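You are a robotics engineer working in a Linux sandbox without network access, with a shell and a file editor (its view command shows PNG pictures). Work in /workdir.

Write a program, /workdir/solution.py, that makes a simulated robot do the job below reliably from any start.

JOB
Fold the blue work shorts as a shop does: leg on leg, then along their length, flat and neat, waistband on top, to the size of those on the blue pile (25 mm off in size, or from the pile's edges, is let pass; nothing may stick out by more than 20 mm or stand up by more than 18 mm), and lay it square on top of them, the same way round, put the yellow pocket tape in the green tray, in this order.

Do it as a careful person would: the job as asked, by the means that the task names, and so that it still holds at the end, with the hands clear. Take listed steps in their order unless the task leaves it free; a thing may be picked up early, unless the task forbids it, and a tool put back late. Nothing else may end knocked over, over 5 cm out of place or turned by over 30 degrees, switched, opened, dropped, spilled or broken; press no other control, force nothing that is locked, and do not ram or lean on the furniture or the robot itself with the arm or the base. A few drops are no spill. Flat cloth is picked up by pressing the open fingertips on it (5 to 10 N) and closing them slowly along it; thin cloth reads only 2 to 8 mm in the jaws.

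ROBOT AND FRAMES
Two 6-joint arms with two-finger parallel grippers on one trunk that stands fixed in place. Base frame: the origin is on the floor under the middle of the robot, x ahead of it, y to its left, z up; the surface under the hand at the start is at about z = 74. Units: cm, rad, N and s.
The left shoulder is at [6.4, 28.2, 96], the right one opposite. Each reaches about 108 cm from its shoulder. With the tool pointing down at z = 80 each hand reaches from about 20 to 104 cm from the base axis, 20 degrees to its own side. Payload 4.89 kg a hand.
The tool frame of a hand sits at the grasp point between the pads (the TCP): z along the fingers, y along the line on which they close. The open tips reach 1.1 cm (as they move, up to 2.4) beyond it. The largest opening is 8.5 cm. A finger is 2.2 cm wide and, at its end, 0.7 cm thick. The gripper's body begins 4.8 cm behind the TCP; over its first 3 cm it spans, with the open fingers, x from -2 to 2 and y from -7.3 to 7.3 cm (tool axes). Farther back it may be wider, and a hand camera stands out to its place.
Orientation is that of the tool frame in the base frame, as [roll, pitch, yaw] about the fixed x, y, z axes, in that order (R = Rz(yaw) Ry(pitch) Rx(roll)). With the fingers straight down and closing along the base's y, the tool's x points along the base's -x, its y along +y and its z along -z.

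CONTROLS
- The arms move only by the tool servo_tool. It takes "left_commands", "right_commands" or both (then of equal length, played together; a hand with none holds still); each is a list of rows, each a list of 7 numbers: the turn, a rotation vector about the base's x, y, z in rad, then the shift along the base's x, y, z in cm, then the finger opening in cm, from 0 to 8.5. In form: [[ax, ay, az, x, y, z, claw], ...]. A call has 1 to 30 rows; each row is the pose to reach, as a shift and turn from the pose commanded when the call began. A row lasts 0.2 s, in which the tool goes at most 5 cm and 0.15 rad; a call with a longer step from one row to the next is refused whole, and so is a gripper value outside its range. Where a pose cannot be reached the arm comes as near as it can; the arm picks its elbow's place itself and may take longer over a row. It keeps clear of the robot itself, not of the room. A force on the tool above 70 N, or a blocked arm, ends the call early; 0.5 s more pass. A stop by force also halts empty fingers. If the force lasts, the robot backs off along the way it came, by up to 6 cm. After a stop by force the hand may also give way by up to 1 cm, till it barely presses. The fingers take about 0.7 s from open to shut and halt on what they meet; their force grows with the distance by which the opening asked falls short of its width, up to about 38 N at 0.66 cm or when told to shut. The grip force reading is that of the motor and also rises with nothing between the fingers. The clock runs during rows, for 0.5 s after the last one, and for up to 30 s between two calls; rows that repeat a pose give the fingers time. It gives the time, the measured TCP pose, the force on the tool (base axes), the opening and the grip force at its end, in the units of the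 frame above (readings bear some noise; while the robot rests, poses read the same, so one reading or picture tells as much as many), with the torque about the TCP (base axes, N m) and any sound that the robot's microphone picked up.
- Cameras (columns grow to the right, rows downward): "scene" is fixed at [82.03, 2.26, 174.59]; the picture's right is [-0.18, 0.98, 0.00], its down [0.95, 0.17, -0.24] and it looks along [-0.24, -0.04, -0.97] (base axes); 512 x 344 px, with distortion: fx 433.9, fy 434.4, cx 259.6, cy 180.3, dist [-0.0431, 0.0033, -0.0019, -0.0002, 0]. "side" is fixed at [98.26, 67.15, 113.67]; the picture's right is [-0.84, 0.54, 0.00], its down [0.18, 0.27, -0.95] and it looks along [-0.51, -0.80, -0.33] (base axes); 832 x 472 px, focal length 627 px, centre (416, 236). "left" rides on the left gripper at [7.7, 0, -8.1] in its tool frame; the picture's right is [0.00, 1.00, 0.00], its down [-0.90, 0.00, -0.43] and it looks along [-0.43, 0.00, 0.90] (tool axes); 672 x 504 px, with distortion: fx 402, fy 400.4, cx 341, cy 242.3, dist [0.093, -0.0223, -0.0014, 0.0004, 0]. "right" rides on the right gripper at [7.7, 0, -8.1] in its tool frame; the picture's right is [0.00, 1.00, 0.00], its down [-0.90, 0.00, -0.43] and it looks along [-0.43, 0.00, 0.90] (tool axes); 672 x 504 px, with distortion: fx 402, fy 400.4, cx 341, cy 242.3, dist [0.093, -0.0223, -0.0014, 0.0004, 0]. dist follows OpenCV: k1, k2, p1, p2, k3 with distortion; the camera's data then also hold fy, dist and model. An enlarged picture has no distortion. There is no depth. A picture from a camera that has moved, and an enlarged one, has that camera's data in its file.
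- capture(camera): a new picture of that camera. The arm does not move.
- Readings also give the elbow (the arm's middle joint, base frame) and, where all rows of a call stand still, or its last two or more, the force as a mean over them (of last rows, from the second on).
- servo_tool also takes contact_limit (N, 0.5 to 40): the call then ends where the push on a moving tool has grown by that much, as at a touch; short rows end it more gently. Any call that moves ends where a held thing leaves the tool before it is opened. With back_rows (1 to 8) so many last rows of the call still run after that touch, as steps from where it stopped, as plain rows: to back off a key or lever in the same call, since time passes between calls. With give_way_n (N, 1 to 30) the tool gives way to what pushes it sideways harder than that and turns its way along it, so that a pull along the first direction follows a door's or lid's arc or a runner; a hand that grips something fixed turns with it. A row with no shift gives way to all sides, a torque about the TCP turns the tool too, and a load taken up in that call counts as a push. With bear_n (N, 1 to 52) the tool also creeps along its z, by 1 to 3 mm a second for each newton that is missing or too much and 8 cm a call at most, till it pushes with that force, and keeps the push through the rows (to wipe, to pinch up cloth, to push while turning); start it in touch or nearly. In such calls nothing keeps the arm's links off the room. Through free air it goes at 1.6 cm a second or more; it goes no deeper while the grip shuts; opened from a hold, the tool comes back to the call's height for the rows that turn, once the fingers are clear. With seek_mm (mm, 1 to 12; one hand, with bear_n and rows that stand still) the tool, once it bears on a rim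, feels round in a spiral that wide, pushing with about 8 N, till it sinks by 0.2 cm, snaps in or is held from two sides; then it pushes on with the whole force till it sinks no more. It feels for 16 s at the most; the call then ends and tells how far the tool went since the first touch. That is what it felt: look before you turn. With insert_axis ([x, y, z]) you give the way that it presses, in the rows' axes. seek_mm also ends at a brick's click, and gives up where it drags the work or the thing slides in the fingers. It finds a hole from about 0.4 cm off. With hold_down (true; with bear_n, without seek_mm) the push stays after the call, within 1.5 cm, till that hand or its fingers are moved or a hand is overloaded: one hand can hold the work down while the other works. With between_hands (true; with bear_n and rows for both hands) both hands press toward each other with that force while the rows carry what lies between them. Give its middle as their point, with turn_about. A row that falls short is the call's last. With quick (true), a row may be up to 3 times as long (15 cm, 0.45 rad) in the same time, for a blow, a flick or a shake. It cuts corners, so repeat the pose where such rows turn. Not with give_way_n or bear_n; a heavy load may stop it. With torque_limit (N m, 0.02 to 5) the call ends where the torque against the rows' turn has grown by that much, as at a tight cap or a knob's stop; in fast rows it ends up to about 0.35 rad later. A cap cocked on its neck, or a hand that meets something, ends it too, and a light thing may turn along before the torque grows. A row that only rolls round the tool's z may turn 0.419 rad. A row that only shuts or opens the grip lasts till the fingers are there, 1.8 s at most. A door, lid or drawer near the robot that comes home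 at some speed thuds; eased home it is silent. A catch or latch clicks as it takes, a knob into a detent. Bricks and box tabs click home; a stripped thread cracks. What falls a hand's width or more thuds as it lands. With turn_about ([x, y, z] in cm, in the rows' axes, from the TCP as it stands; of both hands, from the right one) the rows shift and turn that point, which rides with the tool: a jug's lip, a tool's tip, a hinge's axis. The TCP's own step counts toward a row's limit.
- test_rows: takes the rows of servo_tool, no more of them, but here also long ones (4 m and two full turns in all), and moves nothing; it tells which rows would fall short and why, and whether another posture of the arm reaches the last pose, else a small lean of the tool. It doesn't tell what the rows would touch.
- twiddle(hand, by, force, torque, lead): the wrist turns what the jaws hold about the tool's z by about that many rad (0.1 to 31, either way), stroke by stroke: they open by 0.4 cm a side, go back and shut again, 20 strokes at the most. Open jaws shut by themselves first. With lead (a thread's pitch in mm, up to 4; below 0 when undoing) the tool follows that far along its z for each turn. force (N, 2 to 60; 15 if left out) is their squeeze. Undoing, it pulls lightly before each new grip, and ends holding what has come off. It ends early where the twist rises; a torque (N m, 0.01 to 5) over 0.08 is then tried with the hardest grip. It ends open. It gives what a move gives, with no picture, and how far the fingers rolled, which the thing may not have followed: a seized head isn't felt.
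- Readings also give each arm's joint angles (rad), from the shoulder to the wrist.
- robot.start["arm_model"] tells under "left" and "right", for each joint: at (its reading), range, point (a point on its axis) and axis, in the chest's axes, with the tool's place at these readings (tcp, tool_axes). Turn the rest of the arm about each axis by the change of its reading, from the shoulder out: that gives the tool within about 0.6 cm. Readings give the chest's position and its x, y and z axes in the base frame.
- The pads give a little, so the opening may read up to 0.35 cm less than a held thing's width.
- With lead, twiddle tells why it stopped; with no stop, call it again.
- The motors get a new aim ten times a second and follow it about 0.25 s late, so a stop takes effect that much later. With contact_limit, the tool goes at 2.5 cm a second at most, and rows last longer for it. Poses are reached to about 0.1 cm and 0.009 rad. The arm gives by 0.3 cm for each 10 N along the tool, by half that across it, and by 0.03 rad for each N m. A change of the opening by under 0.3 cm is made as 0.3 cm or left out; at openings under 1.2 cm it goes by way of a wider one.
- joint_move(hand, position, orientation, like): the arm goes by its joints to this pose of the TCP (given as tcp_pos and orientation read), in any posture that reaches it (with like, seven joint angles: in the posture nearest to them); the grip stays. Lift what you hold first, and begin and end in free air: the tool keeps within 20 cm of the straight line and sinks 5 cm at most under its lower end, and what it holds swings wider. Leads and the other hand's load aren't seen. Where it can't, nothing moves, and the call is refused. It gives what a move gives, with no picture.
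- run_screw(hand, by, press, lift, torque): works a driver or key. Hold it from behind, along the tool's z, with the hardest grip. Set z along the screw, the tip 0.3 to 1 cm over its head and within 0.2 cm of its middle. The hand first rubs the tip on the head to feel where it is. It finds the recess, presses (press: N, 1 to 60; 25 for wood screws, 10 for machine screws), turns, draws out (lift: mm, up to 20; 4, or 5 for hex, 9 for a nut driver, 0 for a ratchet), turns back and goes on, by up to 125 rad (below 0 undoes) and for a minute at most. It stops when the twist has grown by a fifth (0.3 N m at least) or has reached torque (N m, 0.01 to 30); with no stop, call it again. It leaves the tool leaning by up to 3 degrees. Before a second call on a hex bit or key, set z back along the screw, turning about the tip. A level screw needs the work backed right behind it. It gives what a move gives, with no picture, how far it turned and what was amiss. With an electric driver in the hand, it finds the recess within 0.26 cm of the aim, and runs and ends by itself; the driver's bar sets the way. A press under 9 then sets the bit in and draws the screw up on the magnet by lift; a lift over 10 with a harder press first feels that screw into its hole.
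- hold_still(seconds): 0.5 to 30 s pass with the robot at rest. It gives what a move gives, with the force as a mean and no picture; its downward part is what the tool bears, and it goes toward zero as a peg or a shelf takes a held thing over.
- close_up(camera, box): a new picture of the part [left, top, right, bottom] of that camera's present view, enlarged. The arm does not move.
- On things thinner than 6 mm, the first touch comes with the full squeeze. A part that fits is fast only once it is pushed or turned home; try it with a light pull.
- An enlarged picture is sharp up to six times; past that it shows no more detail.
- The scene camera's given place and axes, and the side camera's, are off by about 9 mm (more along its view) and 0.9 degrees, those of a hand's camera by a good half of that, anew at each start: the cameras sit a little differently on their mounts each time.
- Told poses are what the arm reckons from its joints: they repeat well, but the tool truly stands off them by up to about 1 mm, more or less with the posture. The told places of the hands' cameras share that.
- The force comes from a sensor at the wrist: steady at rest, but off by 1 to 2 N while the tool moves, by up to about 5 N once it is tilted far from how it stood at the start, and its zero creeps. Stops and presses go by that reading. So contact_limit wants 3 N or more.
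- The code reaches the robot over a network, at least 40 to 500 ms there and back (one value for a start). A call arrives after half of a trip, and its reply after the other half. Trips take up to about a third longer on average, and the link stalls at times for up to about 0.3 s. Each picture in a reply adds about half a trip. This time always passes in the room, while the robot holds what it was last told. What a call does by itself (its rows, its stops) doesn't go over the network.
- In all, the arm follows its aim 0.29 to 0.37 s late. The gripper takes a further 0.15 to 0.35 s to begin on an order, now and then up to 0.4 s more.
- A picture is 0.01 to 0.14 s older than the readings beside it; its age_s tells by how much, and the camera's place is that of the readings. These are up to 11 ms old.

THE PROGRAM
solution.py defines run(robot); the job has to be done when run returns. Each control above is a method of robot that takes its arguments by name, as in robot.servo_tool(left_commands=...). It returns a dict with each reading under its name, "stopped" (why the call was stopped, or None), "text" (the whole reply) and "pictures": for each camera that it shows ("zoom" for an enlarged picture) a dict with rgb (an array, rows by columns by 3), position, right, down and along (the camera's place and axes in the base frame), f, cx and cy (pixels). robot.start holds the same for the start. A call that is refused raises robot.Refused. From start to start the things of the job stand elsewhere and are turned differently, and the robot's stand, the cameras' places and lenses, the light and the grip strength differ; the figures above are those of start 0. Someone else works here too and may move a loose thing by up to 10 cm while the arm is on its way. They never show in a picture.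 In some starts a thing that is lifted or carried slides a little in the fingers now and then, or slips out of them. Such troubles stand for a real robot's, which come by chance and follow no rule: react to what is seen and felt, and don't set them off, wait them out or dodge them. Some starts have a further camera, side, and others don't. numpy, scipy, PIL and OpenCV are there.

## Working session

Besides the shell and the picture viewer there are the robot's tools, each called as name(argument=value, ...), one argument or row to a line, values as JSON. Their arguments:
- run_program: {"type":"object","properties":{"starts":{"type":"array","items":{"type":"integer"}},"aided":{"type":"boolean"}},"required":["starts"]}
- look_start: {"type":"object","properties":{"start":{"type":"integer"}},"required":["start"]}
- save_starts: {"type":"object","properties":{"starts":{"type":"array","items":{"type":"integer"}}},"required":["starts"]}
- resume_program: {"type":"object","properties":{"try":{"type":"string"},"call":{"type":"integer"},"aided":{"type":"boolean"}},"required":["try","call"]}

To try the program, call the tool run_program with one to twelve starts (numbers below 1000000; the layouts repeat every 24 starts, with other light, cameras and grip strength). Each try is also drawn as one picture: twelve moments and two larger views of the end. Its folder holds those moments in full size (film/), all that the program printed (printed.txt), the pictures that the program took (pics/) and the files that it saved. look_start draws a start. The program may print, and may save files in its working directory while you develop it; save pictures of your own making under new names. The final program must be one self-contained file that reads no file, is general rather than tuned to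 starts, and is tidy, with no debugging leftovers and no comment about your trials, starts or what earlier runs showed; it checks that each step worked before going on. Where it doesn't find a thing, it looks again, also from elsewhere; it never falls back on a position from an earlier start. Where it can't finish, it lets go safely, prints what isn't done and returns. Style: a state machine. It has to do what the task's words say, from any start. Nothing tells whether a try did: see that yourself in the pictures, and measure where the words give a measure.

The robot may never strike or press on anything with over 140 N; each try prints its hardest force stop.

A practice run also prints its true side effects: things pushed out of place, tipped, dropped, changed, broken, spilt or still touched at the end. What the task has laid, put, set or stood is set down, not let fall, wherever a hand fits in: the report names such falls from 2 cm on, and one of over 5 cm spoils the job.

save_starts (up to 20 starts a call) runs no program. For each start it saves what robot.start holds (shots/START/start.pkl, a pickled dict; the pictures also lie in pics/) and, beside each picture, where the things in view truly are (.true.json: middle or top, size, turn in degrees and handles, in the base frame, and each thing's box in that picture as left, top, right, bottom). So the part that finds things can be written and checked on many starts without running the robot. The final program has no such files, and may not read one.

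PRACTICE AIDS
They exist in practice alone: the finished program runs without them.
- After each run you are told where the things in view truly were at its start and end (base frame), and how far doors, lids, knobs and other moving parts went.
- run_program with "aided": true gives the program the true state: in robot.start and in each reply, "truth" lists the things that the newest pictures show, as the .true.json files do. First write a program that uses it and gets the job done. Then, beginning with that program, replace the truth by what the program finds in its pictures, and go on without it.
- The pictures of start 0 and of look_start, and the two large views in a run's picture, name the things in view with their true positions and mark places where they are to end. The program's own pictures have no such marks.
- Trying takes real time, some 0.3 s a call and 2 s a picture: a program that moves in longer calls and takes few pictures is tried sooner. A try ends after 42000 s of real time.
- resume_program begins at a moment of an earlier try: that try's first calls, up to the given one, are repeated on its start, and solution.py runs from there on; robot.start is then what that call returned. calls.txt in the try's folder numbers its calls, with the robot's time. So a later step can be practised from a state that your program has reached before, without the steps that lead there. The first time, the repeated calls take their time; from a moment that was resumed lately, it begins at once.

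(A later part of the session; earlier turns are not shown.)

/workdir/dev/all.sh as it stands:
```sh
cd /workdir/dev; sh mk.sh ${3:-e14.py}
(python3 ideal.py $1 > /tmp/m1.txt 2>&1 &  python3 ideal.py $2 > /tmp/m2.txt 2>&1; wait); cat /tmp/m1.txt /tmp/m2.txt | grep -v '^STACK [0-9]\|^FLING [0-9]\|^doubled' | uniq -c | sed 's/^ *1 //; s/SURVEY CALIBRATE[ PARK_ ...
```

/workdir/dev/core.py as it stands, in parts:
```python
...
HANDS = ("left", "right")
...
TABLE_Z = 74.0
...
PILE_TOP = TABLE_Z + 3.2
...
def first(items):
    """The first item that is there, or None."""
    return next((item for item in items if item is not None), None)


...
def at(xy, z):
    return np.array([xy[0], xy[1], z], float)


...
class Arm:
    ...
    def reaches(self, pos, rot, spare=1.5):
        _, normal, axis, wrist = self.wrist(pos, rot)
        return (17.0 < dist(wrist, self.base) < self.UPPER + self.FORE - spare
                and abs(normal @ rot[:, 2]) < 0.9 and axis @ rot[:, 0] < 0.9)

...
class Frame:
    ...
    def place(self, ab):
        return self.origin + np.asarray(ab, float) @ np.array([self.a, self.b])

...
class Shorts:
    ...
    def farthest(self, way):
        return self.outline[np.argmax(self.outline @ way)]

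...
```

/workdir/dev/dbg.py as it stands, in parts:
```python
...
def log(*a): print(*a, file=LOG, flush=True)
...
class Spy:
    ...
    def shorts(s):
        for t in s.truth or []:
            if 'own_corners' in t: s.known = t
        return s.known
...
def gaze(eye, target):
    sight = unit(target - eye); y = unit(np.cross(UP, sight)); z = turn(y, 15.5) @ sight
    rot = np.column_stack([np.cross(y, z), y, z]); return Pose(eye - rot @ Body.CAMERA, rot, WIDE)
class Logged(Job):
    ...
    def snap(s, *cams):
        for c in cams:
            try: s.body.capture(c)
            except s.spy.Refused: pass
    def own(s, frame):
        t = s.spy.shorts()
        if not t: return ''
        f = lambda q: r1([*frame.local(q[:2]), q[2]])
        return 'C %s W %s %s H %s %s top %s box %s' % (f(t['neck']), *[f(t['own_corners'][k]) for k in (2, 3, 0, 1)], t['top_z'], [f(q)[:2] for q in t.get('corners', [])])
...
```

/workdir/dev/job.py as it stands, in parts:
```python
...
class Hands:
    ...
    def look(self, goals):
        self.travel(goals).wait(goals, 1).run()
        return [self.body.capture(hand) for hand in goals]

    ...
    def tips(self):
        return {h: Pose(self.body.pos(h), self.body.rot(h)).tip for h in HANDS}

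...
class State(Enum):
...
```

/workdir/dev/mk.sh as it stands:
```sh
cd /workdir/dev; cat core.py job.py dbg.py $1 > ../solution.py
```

```bash
cd /workdir/dev; sed -n 370,720p core.py; cat ideal.py
```

```text
        size = 2 * int(round(radius / cls.CELL)) + 1
        disc = cv2.getStructuringElement(cv2.MORPH_ELLIPSE, (size, size))
        return cv2.morphologyEx(mask.astype(np.uint8), operation, disc).astype(bool)

    @classmethod
    def depth(cls, mask):
        """How far each cell lies inside the mask."""
        return cls.CELL * cv2.distanceTransform(mask.astype(np.uint8), cv2.DIST_L2, 5)

    @classmethod
    def outside(cls, mask):
        """A function that gives how far points lie outside the mask; inside, it is below zero."""
        field = cls.depth(~mask) - cls.depth(mask)
        return lambda xy: cls.sample(field, xy)

    @classmethod
    def area(cls, mask):
        return float(mask.sum()) * cls.CELL ** 2

    @classmethod
    def blobs(cls, mask, least):
        """Connected parts of at least that area, the largest first, with their holes filled."""
        found, _ = cv2.findContours(mask.astype(np.uint8), cv2.RETR_EXTERNAL, cv2.CHAIN_APPROX_SIMPLE)
        found = sorted((c for c in found if cv2.contourArea(c) * cls.CELL ** 2 >= least), key=cv2.contourArea, reverse=True)
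        return [cv2.fillPoly(np.zeros(cls.SHAPE, np.uint8), [c], 1).astype(bool) for c in found]

    @classmethod
    def outline(cls, mask):
        found, _ = cv2.findContours(mask.astype(np.uint8), cv2.RETR_EXTERNAL, cv2.CHAIN_APPROX_NONE)
        return cls.ORIGIN + cls.CELL * max(found, key=cv2.contourArea)[:, 0]


class TopView:
    """A picture laid onto a level plane, with its colours taken relative to the table's."""

    def __init__(self, pic, z=TABLE_Z, table=None):
        pixels, depth = project(pic, np.dstack([Grid.XY, np.full(Grid.SHAPE, z)]))
        rgb = cv2.remap(pic["rgb"], pixels, None, cv2.INTER_LINEAR)
        free = np.uint8(~pic["hidden"])
        free[:2] = free[-2:] = free[:, :2] = free[:, -2:] = 0
        self.seen = cv2.remap(free, pixels, None, cv2.INTER_NEAREST).astype(bool) & (depth > 1.0)
        colour = np.log(cv2.GaussianBlur(rgb.astype(np.float32), (0, 0), 0.8) + 3.0)
        where = self.seen if table is None else self.seen & table
        samples = colour[where][::7] if where.sum() > 700 else colour.reshape(-1, 3)[::7]
        warm = 2 * samples[:, 0] - samples[:, 2]
        white = np.median(samples[warm >= np.percentile(warm, 85)], axis=0)
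        colour -= white
        self.light = colour[..., 0]
        self.green = colour[..., 1] - colour[..., 0]
        self.blue = colour[..., 2] - colour[..., 0]
        grey = np.log(cv2.GaussianBlur(pic["rgb"].astype(np.float32).sum(2), (0, 0), 0.7) + 10.0)
        self.grey = cv2.GaussianBlur(cv2.remap(grey, pixels, None, cv2.INTER_LINEAR), (0, 0), 0.8)

    def table(self):
        return self.seen & (self.light > -0.42) & (np.abs(self.blue) < 0.12) & (np.abs(self.green) < 0.07)

    def cloth(self):
        return (self.seen & (self.blue - 0.2 * self.light > 0.3) & (self.blue > -0.1) & (self.light < -0.3)
                & (self.green < 0.72 * self.blue + 0.08))

    def yellow(self):
        return self.seen & (self.blue < -0.55) & (self.green < 0.1) & (self.green > -0.4) & (self.light > -0.9)

    def tray(self):
        return self.seen & (self.green > 0.4) & (self.green - self.blue > 0.3)


def cloth_in(views):
    """Cells that some view shows as cloth and none as bare table."""
    return np.any([v.cloth() for v in views], axis=0) & ~np.any([v.table() for v in views], axis=0)


def best_span(values):
    """First and last index of the run with the largest sum."""
    total = np.r_[0.0, np.cumsum(values)]
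    last = int(np.argmax(total - np.minimum.accumulate(total)))
    return int(np.argmin(total[:last + 1])), last


def best_path(gain, bend):
    """For each row the column of the path that gathers the most gain, where a step sideways costs bend."""
    total, steps = gain[0], []
    for row in gain[1:]:
        ways = np.array([np.r_[-np.inf, total[:-1]] - bend, total, np.r_[total[1:], -np.inf] - bend])
        total = ways.max(0) + row
        steps.append(ways.argmax(0) - 1)
    path = [int(total.argmax())]
    for step in steps[::-1]:
        path.insert(0, path[0] + step[path[0]])
    return np.arange(len(gain)), np.array(path)


class Table:
    """The rectangle of the table top; inward points from its near edge to its far edge."""

    def __init__(self, views):
        votes = np.zeros(Grid.SHAPE, np.float32)
        for v in views:
            plain = v.table()
            votes += np.where(plain, np.clip(1.4 + 5 * v.light, -0.3, 1), np.where(v.cloth() | v.tray(), -0.05, -1.0)) * v.seen
        votes = np.clip(votes, -1, 1) - 0.02
        parts = Grid.blobs(Grid.morph(votes > 0.5, cv2.MORPH_OPEN, 1.5), 1500.0)
        if not parts:
            raise Trouble("the table is not in view")
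        (cx, cy), (w, h), angle = cv2.minAreaRect(Grid.outline(parts[0]).astype(np.float32))
        angle += 90.0 if w > h else 0.0
        angle += 180.0 if direction(angle) @ (cx, cy) < 0 else 0.0
        fits = [self.fit(votes, np.array([cx, cy]), angle + change) for change in np.arange(-6.0, 6.1, 0.5)]
        _, self.yaw, self.middle, self.half = max(fits, key=lambda f: f[0])
        self.yaw = wrap(self.yaw)
        self.inward = direction(self.yaw)
        self.across = left_of(self.inward)
        self.mask = self.clearance(Grid.XY) > 0.0

    @staticmethod
    def fit(votes, middle, yaw):
        steps = np.arange(-80.0, 80.0, 0.5)
        axes = np.array([direction(yaw), left_of(direction(yaw))])
        cut = Grid.read(votes, middle + steps[:, None, None] * axes[0] + steps[None, :, None] * axes[1])
        rows, cols = (130, 190), (90, 230)
        for _ in range(3):
            rows = best_span(cut[:, cols[0]:cols[1]].sum(1))
            cols = best_span(cut[rows[0]:rows[1]].sum(0))
        spans = np.array([rows, cols]) * 0.5 - 80.25
        return cut[rows[0]:rows[1], cols[0]:cols[1]].sum(), yaw, middle + spans.mean(1) @ axes, np.diff(spans)[:, 0] / 2

    def clearance(self, xy):
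        """How far a point lies inside the nearest edge."""
        d = np.asarray(xy) - self.middle
        return np.minimum(self.half[0] - np.abs(d @ self.inward), self.half[1] - np.abs(d @ self.across))


def inward_at(mask, point, radius=5.0):
    inside = Grid.XY[mask]
    return unit(inside[np.linalg.norm(inside - point, axis=1) < radius].mean(0) - point)


def corners(mask, radius=4.0):
    """Convex corners of an outline, the sharpest first, as (tip, inward direction, opening angle)."""
    size = 2 * int(radius / Grid.CELL) + 1
    disc = cv2.getStructuringElement(cv2.MORPH_ELLIPSE, (size, size)).astype(np.float32)
    line = Grid.outline(mask)
    angle = 360.0 * Grid.read(cv2.filter2D(mask.astype(np.float32), -1, disc / disc.sum()), line)
    found = []
    for k in np.argsort(angle):
        if angle[k] > 150.0:
            break
        if all(dist(line[k], tip) > 1.5 * radius for tip, _, _ in found):
            found.append((line[k], inward_at(mask, line[k]), float(angle[k])))
    return found


class Frame:
    """Axes of a thing on the table: a runs along its length, b to the right of that."""

    def __init__(self, origin, yaw):
        self.origin, self.yaw = np.asarray(origin, float), yaw
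        self.a = direction(yaw)
        self.b = -left_of(self.a)

    def place(self, ab):
        return self.origin + np.asarray(ab, float) @ np.array([self.a, self.b])

    def local(self, xy):
        return (np.asarray(xy) - self.origin) @ np.array([self.a, self.b]).T

    def moved(self, ab):
        return Frame(self.place(ab), self.yaw)

    def along(self, points, weights=None):
        """The frame shifted sideways and turned so that its a axis runs through the points."""
        slope, offset = np.polyfit(*self.local(points).T, 1, w=weights)
        return Frame(self.place((0.0, offset)), self.yaw - np.degrees(np.arctan(slope)))


def patch(a_range, b_range, count=8):
    return np.array([(a, b) for a in np.linspace(*a_range, count) for b in np.linspace(*b_range, count)])


def line_between(start, end, spacing=0.5):
    return np.linspace(start, end, int(dist(start, end) / spacing) + 2)


def along_outline(polygon, spacing=1.0):
    return np.vstack([line_between(p, q, spacing)[:-1] for p, q in zip(polygon, np.roll(polygon, -1, axis=0))])


def whole_part(view, mask, table, least, most):
    """The largest part of the mask on the table, if its area is right and all of it is in the picture."""
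    parts = Grid.blobs(Grid.morph(mask & (table.clearance(Grid.XY) > -1.0), cv2.MORPH_CLOSE, 0.5), least)
    return next((part for part in parts if Grid.area(part) < most and view.seen[Grid.morph(part, cv2.MORPH_DILATE, 0.5)].all()), None)


def find_tape(pic, table):
    view = TopView(pic, TAPE_LABEL_Z, table.mask)
    part = whole_part(view, view.yellow(), table, 8.0, 50.0)
    if part is None or table.clearance(Grid.XY[part].mean(0)) < 1.0 or np.ptp(Grid.XY[part], axis=0).max() > 10.0:
        return None
    label = part & (view.light < -0.7) & (view.blue > -0.3)
    return Frame(Grid.XY[label if Grid.area(label) > 2.0 else part].mean(0), table.yaw)


def find_tray(pic, table):
    view = TopView(pic, TRAY_MIDDLE_Z, table.mask)
    part = whole_part(view, view.tray(), table, 70.0, 250.0)
    if part is None:
        return None
    middle, (w, h), angle = cv2.minAreaRect(Grid.outline(part).astype(np.float32))
    return Frame(middle, angle + (90.0 if h > w else 0.0))


def find_pile(pics, table):
    """The pile's frame, from the corner where its fold meets its straight side."""
    views = [TopView(pic, PILE_TOP - 0.6, table.mask) for pic in pics]
    cloth = Grid.morph(cloth_in(views) & (table.clearance(Grid.XY) > -2.0), cv2.MORPH_CLOSE, 0.5)
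    votes = (cloth.astype(np.float32) - (np.any([v.table() for v in views], axis=0) & ~cloth))[::4, ::4]
    middle, best = PILE_SIZE / 2, (-np.inf,)
    for yaw in range(0, 360, 6):
        shape = np.round(Frame((25, 25), yaw).place(PILE_OUTLINE - middle) * 16).astype(np.int32)
        inside = cv2.fillPoly(np.zeros((51, 51), np.uint8), [shape], 1, shift=4)
        ring = cv2.dilate(inside, np.ones((5, 5), np.uint8)) - inside
        score = cv2.filter2D(votes, -1, (inside / inside.sum() - ring / ring.sum()).astype(np.float32) / 2)
        cell = np.unravel_index(np.argmax(score), score.shape)
        best = max(best, (score[cell], yaw, *Grid.XY[::4, ::4][cell]))
    if best[0] < 0.7:
        return None
    outside, rim = Grid.outside(cloth), along_outline(PILE_OUTLINE) - middle
    start = np.array(best[1:])
    fit = least_squares(lambda p: outside(Frame(p[1:] + start[1:] - 10.0, p[0] + start[0] - 10.0).place(rim)), [10.0] * 3,
                        loss="cauchy", f_scale=0.5, diff_step=0.01).x + start - 10.0
    return Frame(fit[1:], wrap(fit[0])).moved(-middle)


def far_edge(pic, pile, table):
    """How far the cloth reaches ahead, in lanes along the pile's length; NaN in lanes that are hidden."""
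    view, ahead = TopView(pic, PILE_TOP, table.mask), np.arange(22.0, 40.0, 0.25)
    lanes = pile.place(np.dstack(np.meshgrid(ahead, np.arange(4.0, 14.1))))
    cloth, bare = Grid.read(view.cloth(), lanes) & (table.clearance(lanes) > 1.0), Grid.read(view.seen & ~view.cloth(), lanes)
    ends = [best_span(lane)[1] for lane in cloth * 1.0 - bare]
    return np.array([ahead[end - 1] if end and lane[end:end + 6].any() else np.nan for end, lane in zip(ends, bare | (table.clearance(lanes) < 1.0))])


def stack_fault(pic, pile, table):
    """What is amiss with the shorts on the pile, or None."""
    view = TopView(pic, PILE_TOP + 0.8, table.mask)
    shape = Grid.fill(pile.place(PILE_OUTLINE))
    cloth = Grid.morph(view.cloth() & (table.clearance(Grid.XY) > 1.5), cv2.MORPH_OPEN, 0.5)
    stack = first(part for part in Grid.blobs(cloth, 300.0) if (part & shape).any())
    if stack is None:
        raise Trouble("the pile is not in view")
    if np.max(np.abs(pile.local(Grid.XY[stack]) - PILE_SIZE / 2) - PILE_SIZE / 2) > 2.3 or Grid.depth(~shape)[stack].max() > 3.5:
        return "the shorts stick out over the pile"
    grey = Grid.sample(view.grey, pile.place(np.dstack(np.meshgrid(np.arange(3.25, 25.3, 0.25), np.arange(2.5, 15.6, 0.5)))))
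    ridge = np.clip(grey[:, 3:-3] - np.maximum(grey[:, :-6], grey[:, 6:]), -0.05, 0.2)
    return "a fold runs across the top of the shorts" if ridge[best_path(ridge, 0.004)].mean() > 0.07 else None


class Shorts:
    """The shorts as they lie on the table, seen from above."""

    def __init__(self, views, mask):
        self.views, self.mask = views, mask
        self.outside = Grid.outside(mask)
        self.outline = Grid.outline(mask)
        self.middle = Grid.XY[mask].mean(0)
        self.area = Grid.area(mask)
        self.seen = np.any([view.seen for view in views], axis=0)

    def all_in_view(self, table):
        rim = Grid.morph(self.mask, cv2.MORPH_DILATE, 1.0) & ~self.mask & table.mask
        return bool(rim.any() and self.seen[rim].mean() > 0.95)

    def edge(self, start, way, most):
        """How far one goes from start before leaving the cloth."""
        steps = np.arange(0.0, most, 0.1)
        inside = self.outside(start + steps[:, None] * way) < 0.0
        return most if inside.all() else float(steps[np.argmin(inside)])

    def farthest(self, way):
        return self.outline[np.argmax(self.outline @ way)]

    def two_corners(self, frame, flare):
        """The left and the right corner of the end that the frame points to; with more flare, ones farther to the sides."""
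        return [self.farthest(frame.a - SIDE[h] * flare * frame.b) for h in HANDS]

    def notch(self, start, end):
        """How far the cloth's edge recedes from the line between two points."""
        return float(self.outside(line_between(mix(start, end, 0.25), mix(start, end, 0.75))).max())

    def trace(self, frame, length, stray):
        """Follows a stitched line back from the frame's origin; gives its points and how plain each is."""
        strip = frame.place(np.dstack(np.meshgrid(-np.arange(0.0, length, 0.5), np.arange(-stray - 0.5, stray + 0.51, 0.25), indexing="ij")))
        gain = 0.0
        for view in self.views:
            grey = Grid.sample(view.grey, strip)
            valley = np.minimum(grey[:, :-4], grey[:, 4:]) - grey[:, 2:-2]
            faint = np.maximum(grey[:, :-4], grey[:, 4:]) - grey[:, 2:-2] < 0.2
            gain = np.maximum(gain, np.clip((valley - 0.008) / 0.018, 0.0, 1.4) * faint * Grid.read(view.seen, strip[:, 2:-2]))
        path = best_path(gain, 0.3)
        return strip[:, 2:-2][path], np.minimum(gain[path], 1.0)

    def centre_seam(self, guess):
        """The frame at the waist's end of the centre seam, and the crotch, of shorts that lie with their waist where the guess points."""
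        for _ in range(2):
            left, right = self.two_corners(guess, 0.5)
            guess = Frame(mix(left, right, 0.5), heading(left - right) - 90.0)
        across = np.arange(-8.0, 8.1, 0.25)
        depths = np.array([15.0 + self.edge(guess.place((-15.0, b)), -guess.a, 25.0) for b in across])
        seam = Frame(guess.origin, heading(guess.origin - guess.place((-depths.min(), across[depths < depths.min() + 0.8].mean()))))
        points, plain = self.trace(seam.moved((-5.5, 0.0)), 20.0, 4.0)
        if plain.mean() > 0.6:
            seam = seam.along(points, plain + 0.01)
        top, crotch = (seam.place((start + way * self.edge(seam.place((start, 0.0)), way * seam.a, 20.0), 0.0)) for start, way in ((-8.0, 1.0), (-18.0, -1.0)))
        return Frame(top, seam.yaw), crotch

    def widths(self, seam):
        """By how much each half is wider than a flat one, from the waist down to the hip."""
        return np.array([[8.0 + self.edge(seam.place((a, 8.0 * side)), side * seam.b, 26.0) - width
                          for a, width in HALF_WIDTHS] for side in (-1.0, 1.0)])

    def band(self, seam):
        """How much of the waistband's depth shows; less than all where it is tucked under."""
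        points, plain = self.trace(Frame(seam.place((-4.5, -14.0)), seam.yaw + 90.0), 28.0, 3.5)
        return float(-np.median(seam.local(points)[:, 0])) if plain.mean() > 0.5 else BAND

    def doubled(self, guess):
        """The frame at the waist's end of the fold of shorts that lie leg on leg."""
        frame = guess
        for _ in range(2):
            starts = frame.place([(a, 10.0) for a in np.arange(-26.0, -3.9, 1.0)])
            frame = frame.along([start - self.edge(start, -frame.b, 16.0) * frame.b for start in starts])
        ahead = np.median([self.edge(frame.place((-10.0, b)), frame.a, 18.0) for b in np.arange(2.0, 14.0)])
        return frame.moved((ahead - 10.0, 0.0))

    def lacks(self, polygon, table):
        """How far the cloth falls short of a shape's outline, where that lies on the table."""
        rim = along_outline(polygon)
        rim = rim[(table.clearance(rim) > 1.5) & Grid.read(self.seen, rim)]
        return float(self.outside(rim).max()) if len(rim) else np.inf

    def beyond(self, polygon):
        """How far the cloth sticks out of a shape, and where."""
        out = Grid.read(Grid.depth(~Grid.fill(polygon)), self.outline)
        return float(out.max()), self.outline[np.argmax(out)]
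"""mock with the cloth set to its ideal state after each step: checks reach and plans per layout"""
from mock import *
def go(n,slips=()):
    d=f'/tmp/mock/{n}'; os.makedirs(d,exist_ok=True); os.chdir(d); os.system('rm -f *')
    spec=importlib.util.spec_from_file_location('sol','/workdir/solution.py'); sol=importlib.util.module_from_spec(spec); spec.loader.exec_module(sol)
    m=Mock(n,None,slips); S=sol.State; notes=[]
    def put(frame,ab,z=74.3): c=m.cloth; c.x=np.c_[frame.place(ab),np.full(len(ab),z)]; c.v[:]=0; c.awake=0
    class J(sol.Dev):
        FORCED=0
        def step(s,state):
            w=len(m.warn); nxt=super().step(state); a,b=-m.cloth.uv[:,0],m.cloth.uv[:,1]; sc=s.scene
            if state is S.SPREAD:
                span=50. if s.visits[state]==1 else 54.5; f=sc.place_to_spread(s.by_hems); t=np.clip((-a-28.7)/17.8,0,1); s.lay=sol.Lay(f,list(f.place([(0,-span/2),(0,span/2)])+max(1-sc.table.clearance(f.origin),0)*f.a))
                if span==50: A=37+np.maximum(a,-28.7)-t*(10*abs(b)/29.7); B=b*(1+t*0.15)*(span/63)*np.interp(a,(-28,0),(1.15,0.45))
                else: A=44.4+np.maximum(a,-28.7-17.8*abs(b)/29.7); B=b
                put(f,np.c_[A,B]); notes.append('spread %s %.0f over %.0f'%(f.origin,f.yaw,-sc.table.clearance(f.origin)))
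            if state is S.LAY_DOUBLED and nxt is S.CHECK_LEGS: put(s.doubled,np.c_[a,abs(b)]); notes.append('double %s %.0f hem %s'%(s.doubled.origin,s.doubled.yaw,sc.table.clearance(s.doubled.place([(-46.5,5.5),(-46.5,29.7)]))))
            if state is S.FLING:
                put(sc.pile,np.c_[abs(a+26.8)+5.5,abs(b)],77.8); g=sol.far_edge(s.body.capture('scene'),sc.pile,sc.table)-s.pile_edge; notes.append('lanes %d %d'%((~np.isnan(g)).sum(),(~np.isnan(s.pile_edge)).sum())); nxt=S.STACK
            if state is S.STACK: put(sc.pile,np.c_[abs(a+26.8),abs(b)],77.8)
            if len(m.warn)>w:
                ws=[x for x in m.warn[w:] if 'overstretch' not in x]
                if ws: notes.append('WARN %s %s'%(state.name,ws[::max(1,len(ws)//2)][:3]))
            return nxt
        def swing(s,reach,span):
            r=super().swing(reach,span); s.reach=reach; return r
        def pinch(s,pinches,**k):
            if s.trail[-1] in ('LEG_ON_LEG','FOLD'): notes.append('tilt %s'%([round(np.degrees(np.arccos(min(1,-p.pose.rot[2,2])))) for p in pinches.values()]))
            super().pinch(pinches,**k)
    j=J(m); old=j.hands.longest_drape
    def ld(ends,drag,depth,longest,roll=0.0):
        p=old(ends,drag,depth,longest,roll)
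        if p: notes.append('run%.0f'%min(sol.dist(p[0][h].tip[:2],p[-1][h].tip[:2]) for h in p[0]))
        return p
    j.hands.longest_drape=ld; j.run(); print('## layout',n,'reach',getattr(j,'reach',None),'|',' | '.join(notes))
for n in map(int,sys.argv[1].split(',')): go(n,[float(x) for x in sys.argv[2].split(',')] if len(sys.argv)>2 else ())
```

```bash
cd /workdir/dev; cat > e15.py <<'EOF'
class Dev(Logged):
    CAP = 240.0
    MOST_STACKINGS = 1
    BY_H0 = (0, 5, 11)
    def __init__(s, robot):
        super().__init__(robot); old = s.hands.check_holds; s.n = 0
        def check(hands=HANDS):
            if s.spy.tag == 'LAY_DOUBLED' and s.hands.tips()['left'][2] > 90: s.snap('side', 'scene')
            old(hands)
        s.hands.check_holds = check
    def low(s, eye, target):
        old = s.spy.tag; s.spy.tag = 'low'
        try:
            goal = gaze(eye, target)
            hand = first(h for h in HANDS if s.body.arm[h].reaches(goal.pos, goal.rot))
            if hand: s.hands.look({hand: goal})
        except Trouble as e: log('no low view', e)
        s.snap('side'); s.spy.tag = old
    def step(s, state):
        if state in (State.FOLD, State.FLING, State.STACK, State.LAY_DOUBLED, State.CHECK_LEGS, State.LEG_ON_LEG): s.CAP += 14
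        nxt = super().step(state)
        if state is State.INSPECT and nxt is State.REGRIP and s.visits[State.SPREAD] == 1 and s.layout in s.BY_H0:
            s.handle = s.shorts.farthest(-s.lay.frame.b); nxt = State.LIFT_HEAP; log('by H0', s.handle)
        if state in (State.FLING, State.STACK): log('on pile', s.own(s.scene.pile)); print(state.name, s.swings, nxt.name, s.own(s.scene.pile)[:120])
        if state is State.CHECK_LEGS: print('doubled', nxt.name, s.own(s.doubled)[:120])
        if state is State.CHECK_STACK:
            log('truth', s.spy.truth); P = s.scene.pile
            s.low(at(P.place((-2.0, -36.0)), TABLE_Z + 16.0), at(P.place((12.0, 10.0)), PILE_TOP))
        return nxt
def run(robot): Dev(robot).run()
EOF
sed -i 's/f=sc.place_to_spread(s.by_hems)/f=sc.place_to_spread(s.tail==s.LONG_TAIL,s.by_hems)/' ideal.py
time sh all.sh 0,1,2,3,4,5,6,7,8,9,10,11 12,13,14,15,16,17,18,19,20,21,22,23 e15.py
```

```text
Still running in the background as job /tmp/bash_jobs.1000/51aac12341b3 (pid 2160).
```

```bash
cat /tmp/m1.txt /tmp/m2.txt | cut -c1-400 | head -80
```

```text
doubled FOLD C [0.2, 1.8, 74.3] W [0.2, 18.8, 74.3] [0.2, 18.8, 74.3] H [-46.1, 29.9, 74.3] [-46.1, 29.9, 74.3] top 74.3 box []
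FLING 1 FLING C [16.1, 2.4, 77.5] W [17.1, 19.4, 77.5] [14.9, 22.9, 77.5] H [27.6, 23.5, 74.3] [27.6, 27.7, 74.3] top 82.8 box []
STACK 1 CHECK_STACK C [27.1, 3.1, 75.5] W [26.3, 19.4, 74.3] [26.4, 17.6, 77.5] H [17.7, 27.6, 77.5] [19.7, 28.4, 75.4] top 80.6 box []
SURVEY CALIBRATE PARK_TAPE PARK_TAPE PARK_TAPE INSPECT LIFT_HEAP TAKE_TAIL SPREAD INSPECT LIFT_HEAP TAKE_TAIL SPREAD INSPECT REGRIP SPREAD INSPECT LEG_ON_LEG LAY_DOUBLED CHECK_LEGS FOLD FLING STACK CHECK_STACK STOW_TAPE CHECK_TAPE t 246
## layout 0 reach 20.0 | spread [55.  8.] -0 over -3 | spread [55. 16.] -0 over -3 | spread [53. 12.] -0 over -1 | run50 | tilt [10, 20] | double [99. 28.] 5 hem [1.3 3.5] | tilt [0, 0] | lanes 0 11
doubled FOLD C [0.1, 1.4, 74.3] W [0.5, 18.5, 74.3] [0.5, 18.5, 74.3] H [-45.7, 30.4, 74.3] [-45.7, 30.4, 74.3] top 74.3 box []
FLING 1 FLING C [10.1, 3.0, 77.5] W [10.1, 19.8, 77.5] [5.9, 23.0, 77.5] H [23.0, 26.5, 74.3] [22.4, 27.6, 74.7] top 82.0 box []
STACK 1 CHECK_STACK C [28.2, 4.0, 77.5] W [26.6, 19.0, 75.0] [28.5, 19.2, 74.3] H [18.7, 31.2, 74.4] [20.2, 28.4, 78.5] top 80.6 box []
SURVEY CALIBRATE PARK_TAPE PARK_TAPE PARK_TAPE INSPECT LIFT_HEAP TAKE_TAIL SPREAD INSPECT REGRIP SPREAD INSPECT REGRIP SPREAD INSPECT REGRIP LIFT_HEAP TAKE_TAIL SPREAD INSPECT REGRIP SPREAD INSPECT REGRIP SPREAD INSPECT LEG_ON_LEG LAY_DOUBLED CHECK_LEGS FOLD FLING STACK CHECK_STACK STOW_TAPE CHECK_TAPE t 320
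## layout 1 reach 12.0 | spread [55.  2.] 0 over -3 | spread [53. 10.] 0 over -1 | spread [53. 10.] 0 over -1 | spread [55. 14.] 0 over -3 | spread [53. 10.] 0 over -1 | spread [53. 10.] 0 over -1 | run50 | tilt [10, 20] | double [99. 22.] 5 hem [1.4 3.5] | tilt [0, 0] | lanes 11 11
doubled FOLD C [0.2, 1.8, 74.3] W [0.2, 18.8, 74.3] [0.2, 18.8, 74.3] H [-46.2, 29.8, 74.3] [-46.2, 29.8, 74.3] top 74.3 box []
FLING 1 STACK C [14.8, 2.6, 78.2] W [17.2, 19.3, 77.5] [16.2, 23.2, 77.5] H [27.7, 23.2, 74.3] [27.6, 27.8, 74.3] top 82.1 box []
STACK 1 CHECK_STACK C [29.3, 4.1, 78.4] W [27.3, 20.2, 74.3] [27.6, 18.6, 75.6] H [19.5, 31.2, 74.3] [20.2, 29.5, 78.2] top 80.6 box []
SURVEY CALIBRATE PARK_TAPE PARK_TAPE PARK_TAPE INSPECT LIFT_HEAP TAKE_TAIL SPREAD INSPECT REGRIP SPREAD INSPECT REGRIP SPREAD INSPECT REGRIP LIFT_HEAP TAKE_TAIL SPREAD INSPECT REGRIP SPREAD INSPECT LEG_ON_LEG LAY_DOUBLED CHECK_LEGS FOLD FLING STACK CHECK_STACK STOW_TAPE CHECK_TAPE t 294
## layout 2 reach 20.0 | spread [65. 18.] -0 over -3 | spread [57. 18.] 5 over 5 | spread [57. 18.] 5 over 5 | spread [65. 22.] -0 over -3 | spread [57. 18.] 5 over 5 | run50 | tilt [15, 20] | double [97. 34.] 5 hem [-10.8  -8.6] | tilt [0, 0] | lanes 0 0
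doubled FOLD C [0.1, 1.4, 74.3] W [0.4, 18.5, 74.3] [0.4, 18.5, 74.3] H [-45.8, 30.3, 74.3] [-45.8, 30.3, 74.3] top 74.3 box []
FLING 1 FLING C [16.1, 3.3, 80.0] W [15.0, 19.2, 77.5] [11.7, 22.8, 77.5] H [27.8, 25.3, 74.4] [27.3, 27.4, 74.3] top 81.5 box []
STACK 1 CHECK_STACK C [27.6, 2.8, 76.2] W [27.1, 19.6, 77.2] [27.7, 19.1, 76.0] H [19.4, 31.3, 74.3] [20.3, 28.5, 78.0] top 80.7 box []
SURVEY CALIBRATE PARK_TAPE PARK_TAPE PARK_TAPE INSPECT LIFT_HEAP TAKE_TAIL SPREAD INSPECT REGRIP SPREAD INSPECT REGRIP SPREAD INSPECT REGRIP LIFT_HEAP TAKE_TAIL SPREAD INSPECT REGRIP SPREAD INSPECT LEG_ON_LEG LAY_DOUBLED CHECK_LEGS FOLD FLING STACK CHECK_STACK STOW_TAPE CHECK_TAPE t 297
## layout 3 reach 17.0 | spread [49.  8.] 0 over -2 | spread [49. 12.] 0 over -2 | spread [49. 12.] 0 over -2 | spread [49. 12.] 0 over -2 | spread [49. 12.] 0 over -2 | run50 | tilt [0, 10] | double [95. 28.] 5 hem [2.2 4.3] | tilt [0, 0] | lanes 11 11
doubled FOLD C [0.2, 1.8, 74.3] W [0.2, 18.8, 74.3] [0.2, 18.8, 74.3] H [-46.2, 29.9, 74.3] [-46.2, 29.9, 74.3] top 74.3 box []
FLING 1 STACK C [14.9, 2.8, 77.6] W [17.2, 19.8, 77.5] [14.6, 23.1, 77.5] H [24.4, 30.1, 74.3] [27.7, 27.2, 74.3] top 83.4 box []
STACK 1 CHECK_STACK C [28.2, 3.9, 77.5] W [27.1, 19.3, 77.2] [27.9, 18.9, 75.5] H [19.5, 31.2, 74.3] [19.8, 29.5, 75.5] top 80.6 box []
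SURVEY CALIBRATE PARK_TAPE PARK_TAPE PARK_TAPE INSPECT LIFT_HEAP TAKE_TAIL SPREAD INSPECT REGRIP SPREAD INSPECT REGRIP SPREAD INSPECT REGRIP LIFT_HEAP TAKE_TAIL SPREAD INSPECT LEG_ON_LEG LAY_DOUBLED CHECK_LEGS FOLD FLING STACK CHECK_STACK STOW_TAPE CHECK_TAPE t 268
## layout 4 reach 20.0 | spread [55. 18.] -0 over -3 | spread [53. 22.] -0 over -1 | spread [53. 22.] -0 over -1 | spread [55. 22.] -0 over -3 | run50 | tilt [10, 20] | double [99. 38.] 5 hem [1.3 3.5] | tilt [0, 0] | lanes 0 0
time cap
Not done: fold the shorts and lay them on the pile
Not done: put the tape in the tray
SURVEY CALIBRATE PARK_TAPE PARK_TAPE PARK_TAPE INSPECT LIFT_HEAP TAKE_TAIL SPREAD INSPECT LIFT_HEAP TAKE_TAIL SPREAD INSPECT REGRIP SPREAD INSPECT REGRIP SPREAD INSPECT REGRIP LIFT_HEAP TAKE_TAIL SPREAD INSPECT REGRIP SPREAD INSPECT t 246
## layout 5 reach None | spread [59. 10.] 0 over -2 | spread [59. 16.] 0 over -2 | spread [57. 12.] 10 over -0 | spread [57. 12.] 10 over -0 | spread [59. 16.] 0 over -2 | spread [57. 12.] 10 over -0
doubled FOLD C [-0.2, 1.0, 74.3] W [0.6, 18.0, 74.3] [0.6, 18.0, 74.3] H [-45.4, 30.8, 74.3] [-45.4, 30.8, 74.3] top 74.3 box []
FLING 1 FLING C [18.1, 2.6, 77.6] W [18.2, 19.3, 77.5] [13.9, 22.6, 77.5] H [27.8, 26.5, 74.5] [27.7, 27.4, 74.3] top 82.2 box []
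STACK 1 CHECK_STACK C [28.1, 3.7, 77.5] W [26.5, 19.4, 74.3] [28.3, 19.0, 74.3] H [18.8, 31.8, 74.7] [20.1, 29.6, 77.7] top 80.7 box []
SURVEY CALIBRATE PARK_TAPE PARK_TAPE INSPECT LIFT_HEAP TAKE_TAIL SPREAD INSPECT REGRIP SPREAD INSPECT REGRIP SPREAD INSPECT LEG_ON_LEG LAY_DOUBLED CHECK_LEGS FOLD FLING STACK CHECK_STACK STOW_TAPE CHECK_TAPE t 215
## layout 6 reach 20.0 | spread [37. 12.] 0 over -15 | spread [37. 12.] 0 over -15 | spread [37. 12.] 0 over -15 | run41 | tilt [0, 10] | double [79. 40.] 10 hem [12.2 16.4] | tilt [0, 0] | lanes 8 8 | WARN STACK ['call 86 row 5 right unreachable [ 47. -48.  82.]', 'call 86 row 7 right unreachable [ 47. -49.  84.]']
doubled FOLD C [0.3, 1.7, 74.3] W [0.3, 18.8, 74.3] [0.3, 18.8, 74.3] H [-46.3, 29.7, 74.3] [-46.3, 29.7, 74.3] top 74.3 box []
FLING 1 STACK C [17.0, 2.5, 77.5] W [17.0, 19.2, 77.5] [15.1, 23.3, 77.5] H [26.7, 25.4, 74.4] [27.8, 26.8, 74.3] top 81.5 box []
STACK 1 CHECK_STACK C [29.4, 4.0, 76.4] W [26.9, 19.3, 74.3] [27.4, 20.0, 74.3] H [19.0, 31.4, 74.5] [20.5, 28.5, 76.7] top 80.7 box []
SURVEY CALIBRATE PARK_TAPE PARK_TAPE INSPECT LIFT_HEAP TAKE_TAIL SPREAD INSPECT REGRIP SPREAD INSPECT REGRIP SPREAD INSPECT REGRIP LIFT_HEAP TAKE_TAIL SPREAD INSPECT LEG_ON_LEG LAY_DOUBLED CHECK_LEGS FOLD FLING STACK CHECK_STACK STOW_TAPE CHECK_TAPE t 286
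## layout 7 reach 20.0 | WARN CALIBRATE ['call 10 row 2 left unreachable [ 85.  21. 106.]', 'call 10 row 3 left unreachable [ 86.  22. 103.]'] | spread [71. 18.] -45 over -5 | spread [69. 22.] -50 over -1 | WARN SPREAD ['call 50 row 3 left unreachable [ 87.  45. 127.]'] | spread [69. 22.] -50 over -1 | WARN SPREAD ['call 66 row 2 left unreachable [ 87.  44. 127.]', 'call 66 row 3 left unreachable 
doubled FOLD C [0.3, 1.7, 74.3] W [0.3, 18.8, 74.3] [0.3, 18.8, 74.3] H [-46.3, 29.7, 74.3] [-46.3, 29.7, 74.3] top 74.3 box []
FLING 1 FLING C [16.6, 2.3, 77.5] W [17.2, 19.3, 77.5] [14.8, 22.8, 77.5] H [27.4, 26.5, 74.5] [27.7, 27.4, 74.3] top 81.7 box []
STACK 1 CHECK_STACK C [29.7, 3.8, 77.3] W [26.6, 19.8, 78.1] [26.7, 17.9, 77.5] H [19.3, 31.2, 74.3] [20.3, 28.1, 77.8] top 80.6 box []
SURVEY CALIBRATE PARK_TAPE PARK_TAPE INSPECT LIFT_HEAP TAKE_TAIL SPREAD INSPECT REGRIP SPREAD INSPECT REGRIP SPREAD INSPECT LEG_ON_LEG LAY_DOUBLED CHECK_LEGS FOLD FLING STACK CHECK_STACK STOW_TAPE CHECK_TAPE t 223
## layout 8 reach 20.0 | WARN CALIBRATE ['call 10 row 2 left unreachable [ 87.  33. 106.]', 'call 10 row 3 left unreachable [ 88.  34. 103.]'] | spread [71. 18.] -45 over -5 | spread [69. 20.] -50 over -3 | WARN SPREAD ['call 47 row 3 left unreachable [ 87.  43. 127.]'] | spread [69. 20.] -50 over -3 | WARN SPREAD ['call 63 row 3 left unreachable [ 88.  43. 127.]'] | run50 | tilt [10, 30] | double
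doubled FOLD C [0.1, 1.8, 74.3] W [0.2, 18.9, 74.3] [0.2, 18.9, 74.3] H [-46.3, 30.0, 74.3] [-46.3, 30.0, 74.3] top 74.3 box []
FLING 1 FLING C [18.7, 2.7, 77.5] W [18.2, 19.6, 77.5] [13.2, 22.4, 77.5] H [27.6, 25.8, 74.6] [27.7, 27.0, 74.3] top 83.4 box []
STACK 1 CHECK_STACK C [28.6, 3.8, 77.7] W [26.6, 19.3, 74.4] [28.5, 18.5, 74.3] H [18.8, 31.5, 74.8] [20.2, 28.6, 78.0] top 80.6 box []
SURVEY CALIBRATE PARK_TAPE PARK_TAPE PARK_TAPE INSPECT LIFT_HEAP TAKE_TAIL SPREAD INSPECT REGRIP SPREAD INSPECT REGRIP SPREAD INSPECT REGRIP LIFT_HEAP TAKE_TAIL SPREAD INSPECT REGRIP SPREAD INSPECT REGRIP SPREAD INSPECT LEG_ON_LEG LAY_DOUBLED CHECK_LEGS FOLD FLING STACK CHECK_STACK STOW_TAPE CHECK_TAPE t 316
## layout 9 reach 20.0 | spread [59. 10.] 0 over -2 | spread [57. 12.] 10 over -0 | spread [57. 12.] 10 over -0 | spread [59. 16.] 0 over -2 | spread [57. 12.] 10 over -0 | spread [57. 12.] 10 over -0 | run50 | tilt [15, 20] | double [105.  22.] 0 hem [1.6 1.6] | tilt [0, 0] | lanes 11 11
doubled FOLD C [0.1, 1.4, 74.3] W [0.4, 18.5, 74.3] [0.4, 18.5, 74.3] H [-45.8, 30.3, 74.3] [-45.8, 30.3, 74.3] top 74.3 box []
FLING 1 FLING C [16.4, 2.8, 77.6] W [17.0, 19.3, 77.5] [10.2, 22.6, 77.5] H [27.9, 25.6, 74.4] [27.6, 27.1, 74.3] top 81.4 box []
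STACK 1 CHECK_STACK C [28.7, 4.5, 79.4] W [27.3, 19.5, 76.1] [28.3, 18.4, 74.3] H [19.3, 31.4, 74.3] [20.2, 28.4, 76.0] top 80.7 box []
SURVEY CALIBRATE PARK_TAPE PARK_TAPE INSPECT LIFT_HEAP TAKE_TAIL SPREAD INSPECT REGRIP SPREAD INSPECT REGRIP SPREAD INSPECT REGRIP LIFT_HEAP TAKE_TAIL SPREAD INSPECT REGRIP SPREAD INSPECT LEG_ON_LEG LAY_DOUBLED CHECK_LEGS FOLD FLING STACK CHECK_STACK STOW_TAPE CHECK_TAPE t 277
## layout 10 reach 18.0 | spread [55.  4.] 0 over -3 | spread [53. 10.] 0 over -1 | spread [53. 10.] 0 over -1 | spread [55. 14.] 0 over -3 | spread [53. 10.] 0 over -1 | run50 | tilt [10, 20] | double [99. 24.] 5 hem [1.4 3.5] | tilt [0, 0] | lanes 8 11
doubled FOLD C [-0.2, 1.0, 74.3] W [0.6, 18.0, 74.3] [0.6, 18.0, 74.3] H [-45.3, 30.9, 74.3] [-45.3, 30.9, 74.3] top 74.3 box []
FLING 1 FLING C [16.0, 2.7, 78.5] W [17.2, 19.9, 77.5] [14.9, 22.8, 77.5] H [27.6, 26.6, 74.5] [27.7, 27.3, 74.3] top 82.3 box []
STACK 1 CHECK_STACK C [29.2, 4.2, 78.0] W [26.8, 19.3, 74.8] [26.3, 18.4, 77.7] H [19.5, 31.4, 74.3] [19.1, 28.6, 75.1] top 80.7 box []
SURVEY CALIBRATE PARK_TAPE PARK_TAPE INSPECT LIFT_HEAP TAKE_TAIL SPREAD INSPECT LIFT_HEAP TAKE_TAIL SPREAD INSPECT REGRIP SPREAD INSPECT REGRIP SPREAD INSPECT REGRIP LIFT_HEAP TAKE_TAIL SPREAD INSPECT LEG_ON_LEG LAY_DOUBLED CHECK_LEGS FOLD FLING STACK CHECK_STACK STOW_TAPE CHECK_TAPE t 303
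## layout 11 reach 20.0 | spread [45.  2.] 0 over -13 | spread [43. 10.] 0 over -11 | spread [43. 10.] 0 over -11 | spread [43. 10.] 0 over -11 | spread [43. 10.] 0 over -11 | run50 | tilt [0, 10] | double [89. 24.] 5 hem [11.2 13.3] | tilt [0, 0] | lanes 8 8
doubled FOLD C [0.1, 1.6, 74.3] W [0.3, 18.7, 74.3] [0.3, 18.7, 74.3] H [-46.0, 30.1, 74.3] [-46.0, 30.1, 74.3] top 74.3 box []
FLING 1 STACK C [14.0, 2.7, 77.5] W [15.1, 19.7, 77.5] [11.5, 22.9, 77.5] H [27.4, 25.6, 74.3] [27.4, 27.1, 74.3] top 83.1 box []
STACK 1 CHECK_STACK C [29.2, 4.2, 78.1] W [26.8, 19.6, 76.2] [27.9, 18.4, 75.8] H [19.4, 31.3, 74.3] [19.9, 28.7, 77.6] top 80.6 box []
SURVEY CALIBRATE PARK_TAPE PARK_TAPE PARK_TAPE INSPECT LIFT_HEAP TAKE_TAIL SPREAD INSPECT REGRIP SPREAD INSPECT REGRIP SPREAD INSPECT REGRIP LIFT_HEAP TAKE_TAIL SPREAD INSPECT REGRIP SPREAD INSPECT LEG_ON_LEG LAY_DOUBLED CHECK_LEGS FOLD FLING STACK CHECK_STACK STOW_TAPE CHECK_TAPE t 300
## layout 12 reach 17.0 | spread [49.  8.] 0 over -2 | spread [49. 12.] 0 over -2 | spread [49. 12.] 0 over -2 | spread [49. 12.] 0 over -2 | spread [49. 12.] 0 over -2 | run50 | tilt [0, 10] | double [95. 28.] 5 hem [2.2 4.3] | tilt [0, 0] | lanes 0 0
doubled FOLD C [0.1, 1.5, 74.3] W [0.4, 18.6, 74.3] [0.4, 18.6, 74.3] H [-45.9, 30.2, 74.3] [-45.9, 30.2, 74.3] top 74.3 box []
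FLING 1 FLING C [14.2, 2.4, 77.5] W [13.3, 19.5, 77.5] [10.7, 22.1, 77.5] H [26.3, 25.7, 74.6] [26.8, 27.1, 74.3] top 82.7 box []
STACK 1 CHECK_STACK C [29.3, 4.4, 77.8] W [27.3, 19.3, 74.4] [28.0, 18.3, 75.9] H [19.3, 31.3, 74.3] [20.3, 28.7, 78.0] top 80.6 box []
SURVEY CALIBRATE PARK_TAPE PARK_TAPE INSPECT LIFT_HEAP TAKE_TAIL SPREAD INSPECT REGRIP SPREAD INSPECT REGRIP SPREAD INSPECT REGRIP LIFT_HEAP TAKE_TAIL SPREAD INSPECT REGRIP SPREAD INSPECT LEG_ON_LEG LAY_DOUBLED CHECK_LEGS FOLD FLING STACK CHECK_STACK STOW_TAPE CHECK_TAPE t 281
## layout 13 reach 16.0 | spread [51.  8.] 0 over -4 | spread [49. 12.] 0 over -2 | spread [49. 12.] 0 over -2 | spread [51. 12.] 0 over -4 | spread [49. 12.] 0 over -2 | run50 | tilt [0, 10] | double [95. 28.] 5 hem [2.2 4.3] | tilt [0, 0] | lanes 11 11
doubled FOLD C [0.3, 1.9, 74.3] W [0.3, 19.0, 74.3] [0.3, 19.0, 74.3] H [-46.2, 29.9, 74.3] [-46.2, 29.9, 74.3] top 74.3 box []
FLING 1 FLING C [15.7, 2.5, 77.5] W [15.3, 19.4, 77.5] [11.8, 22.1, 77.5] H [27.8, 26.5, 74.3] [27.5, 27.4, 74.3] top 82.0 box []
STACK 1 CHECK_STACK C [29.3, 4.3, 78.0] W [26.5, 19.6, 77.7] [28.0, 17.7, 74.4] H [19.5, 31.2, 74.3] [19.8, 28.4, 77.9] top 80.6 box []
SURVEY CALIBRATE PARK_TAPE PARK_TAPE PARK_TAPE INSPECT LIFT_HEAP TAKE_TAIL SPREAD INSPECT REGRIP SPREAD INSPECT REGRIP SPREAD INSPECT LEG_ON_LEG LAY_DOUBLED CHECK_LEGS FOLD FLING STACK CHECK_STACK STOW_TAPE CHECK_TAPE t 223
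## layout 14 reach 18.0 | spread [61. 20.] 0 over -4 | spread [53. 22.] 0 over 4 | spread [53. 22.] 0 over 4 | run50 | tilt [5, 10] | double [105.  32.] 0 hem [1.5 1.5] | tilt [0, 0] | lanes 11 11
doubled FOLD C [0.2, 1.8, 74.3] W [0.2, 18.8, 74.3] [0.2, 18.8, 74.3] H [-46.2, 29.8, 74.3] [-46.2, 29.8, 74.3] top 74.3 box []
FLING 1 FLING C [16.6, 2.3, 77.6] W [17.1, 19.3, 77.5] [14.6, 22.8, 77.5] H [27.1, 26.5, 74.6] [27.7, 27.4, 74.3] top 81.8 box []
STACK 1 CHECK_STACK C [29.5, 4.1, 77.6] W [26.7, 19.2, 74.5] [27.9, 18.1, 75.6] H [19.4, 31.2, 74.3] [20.3, 29.5, 78.1] top 80.6 box []
SURVEY CALIBRATE PARK_TAPE PARK_TAPE INSPECT LIFT_HEAP TAKE_TAIL SPREAD INSPECT REGRIP SPREAD INSPECT REGRIP SPREAD INSPECT REGRIP LIFT_HEAP TAKE_TAIL SPREAD INSPECT REGRIP SPREAD INSPECT REGRIP SPREAD INSPECT LEG_ON_LEG LAY_DOUBLED CHECK_LEGS FOLD FLING STACK CHECK_STACK STOW_TAPE CHECK_TAPE t 304
## layout 15 reach 20.0 | spread [55. 12.] -0 over -3 | spread [53. 16.] -0 over -1 | spread [53. 16.] -0 over -1 | spread [55. 16.] -0 over -3 | spread [53. 16.] -0 over -1 | spread [53. 16.] -0 over -1 | run50 | tilt [5, 10] | double [99. 30.] 5 hem [1.3 3.5] | tilt [0, 0] | lanes 11 11
```

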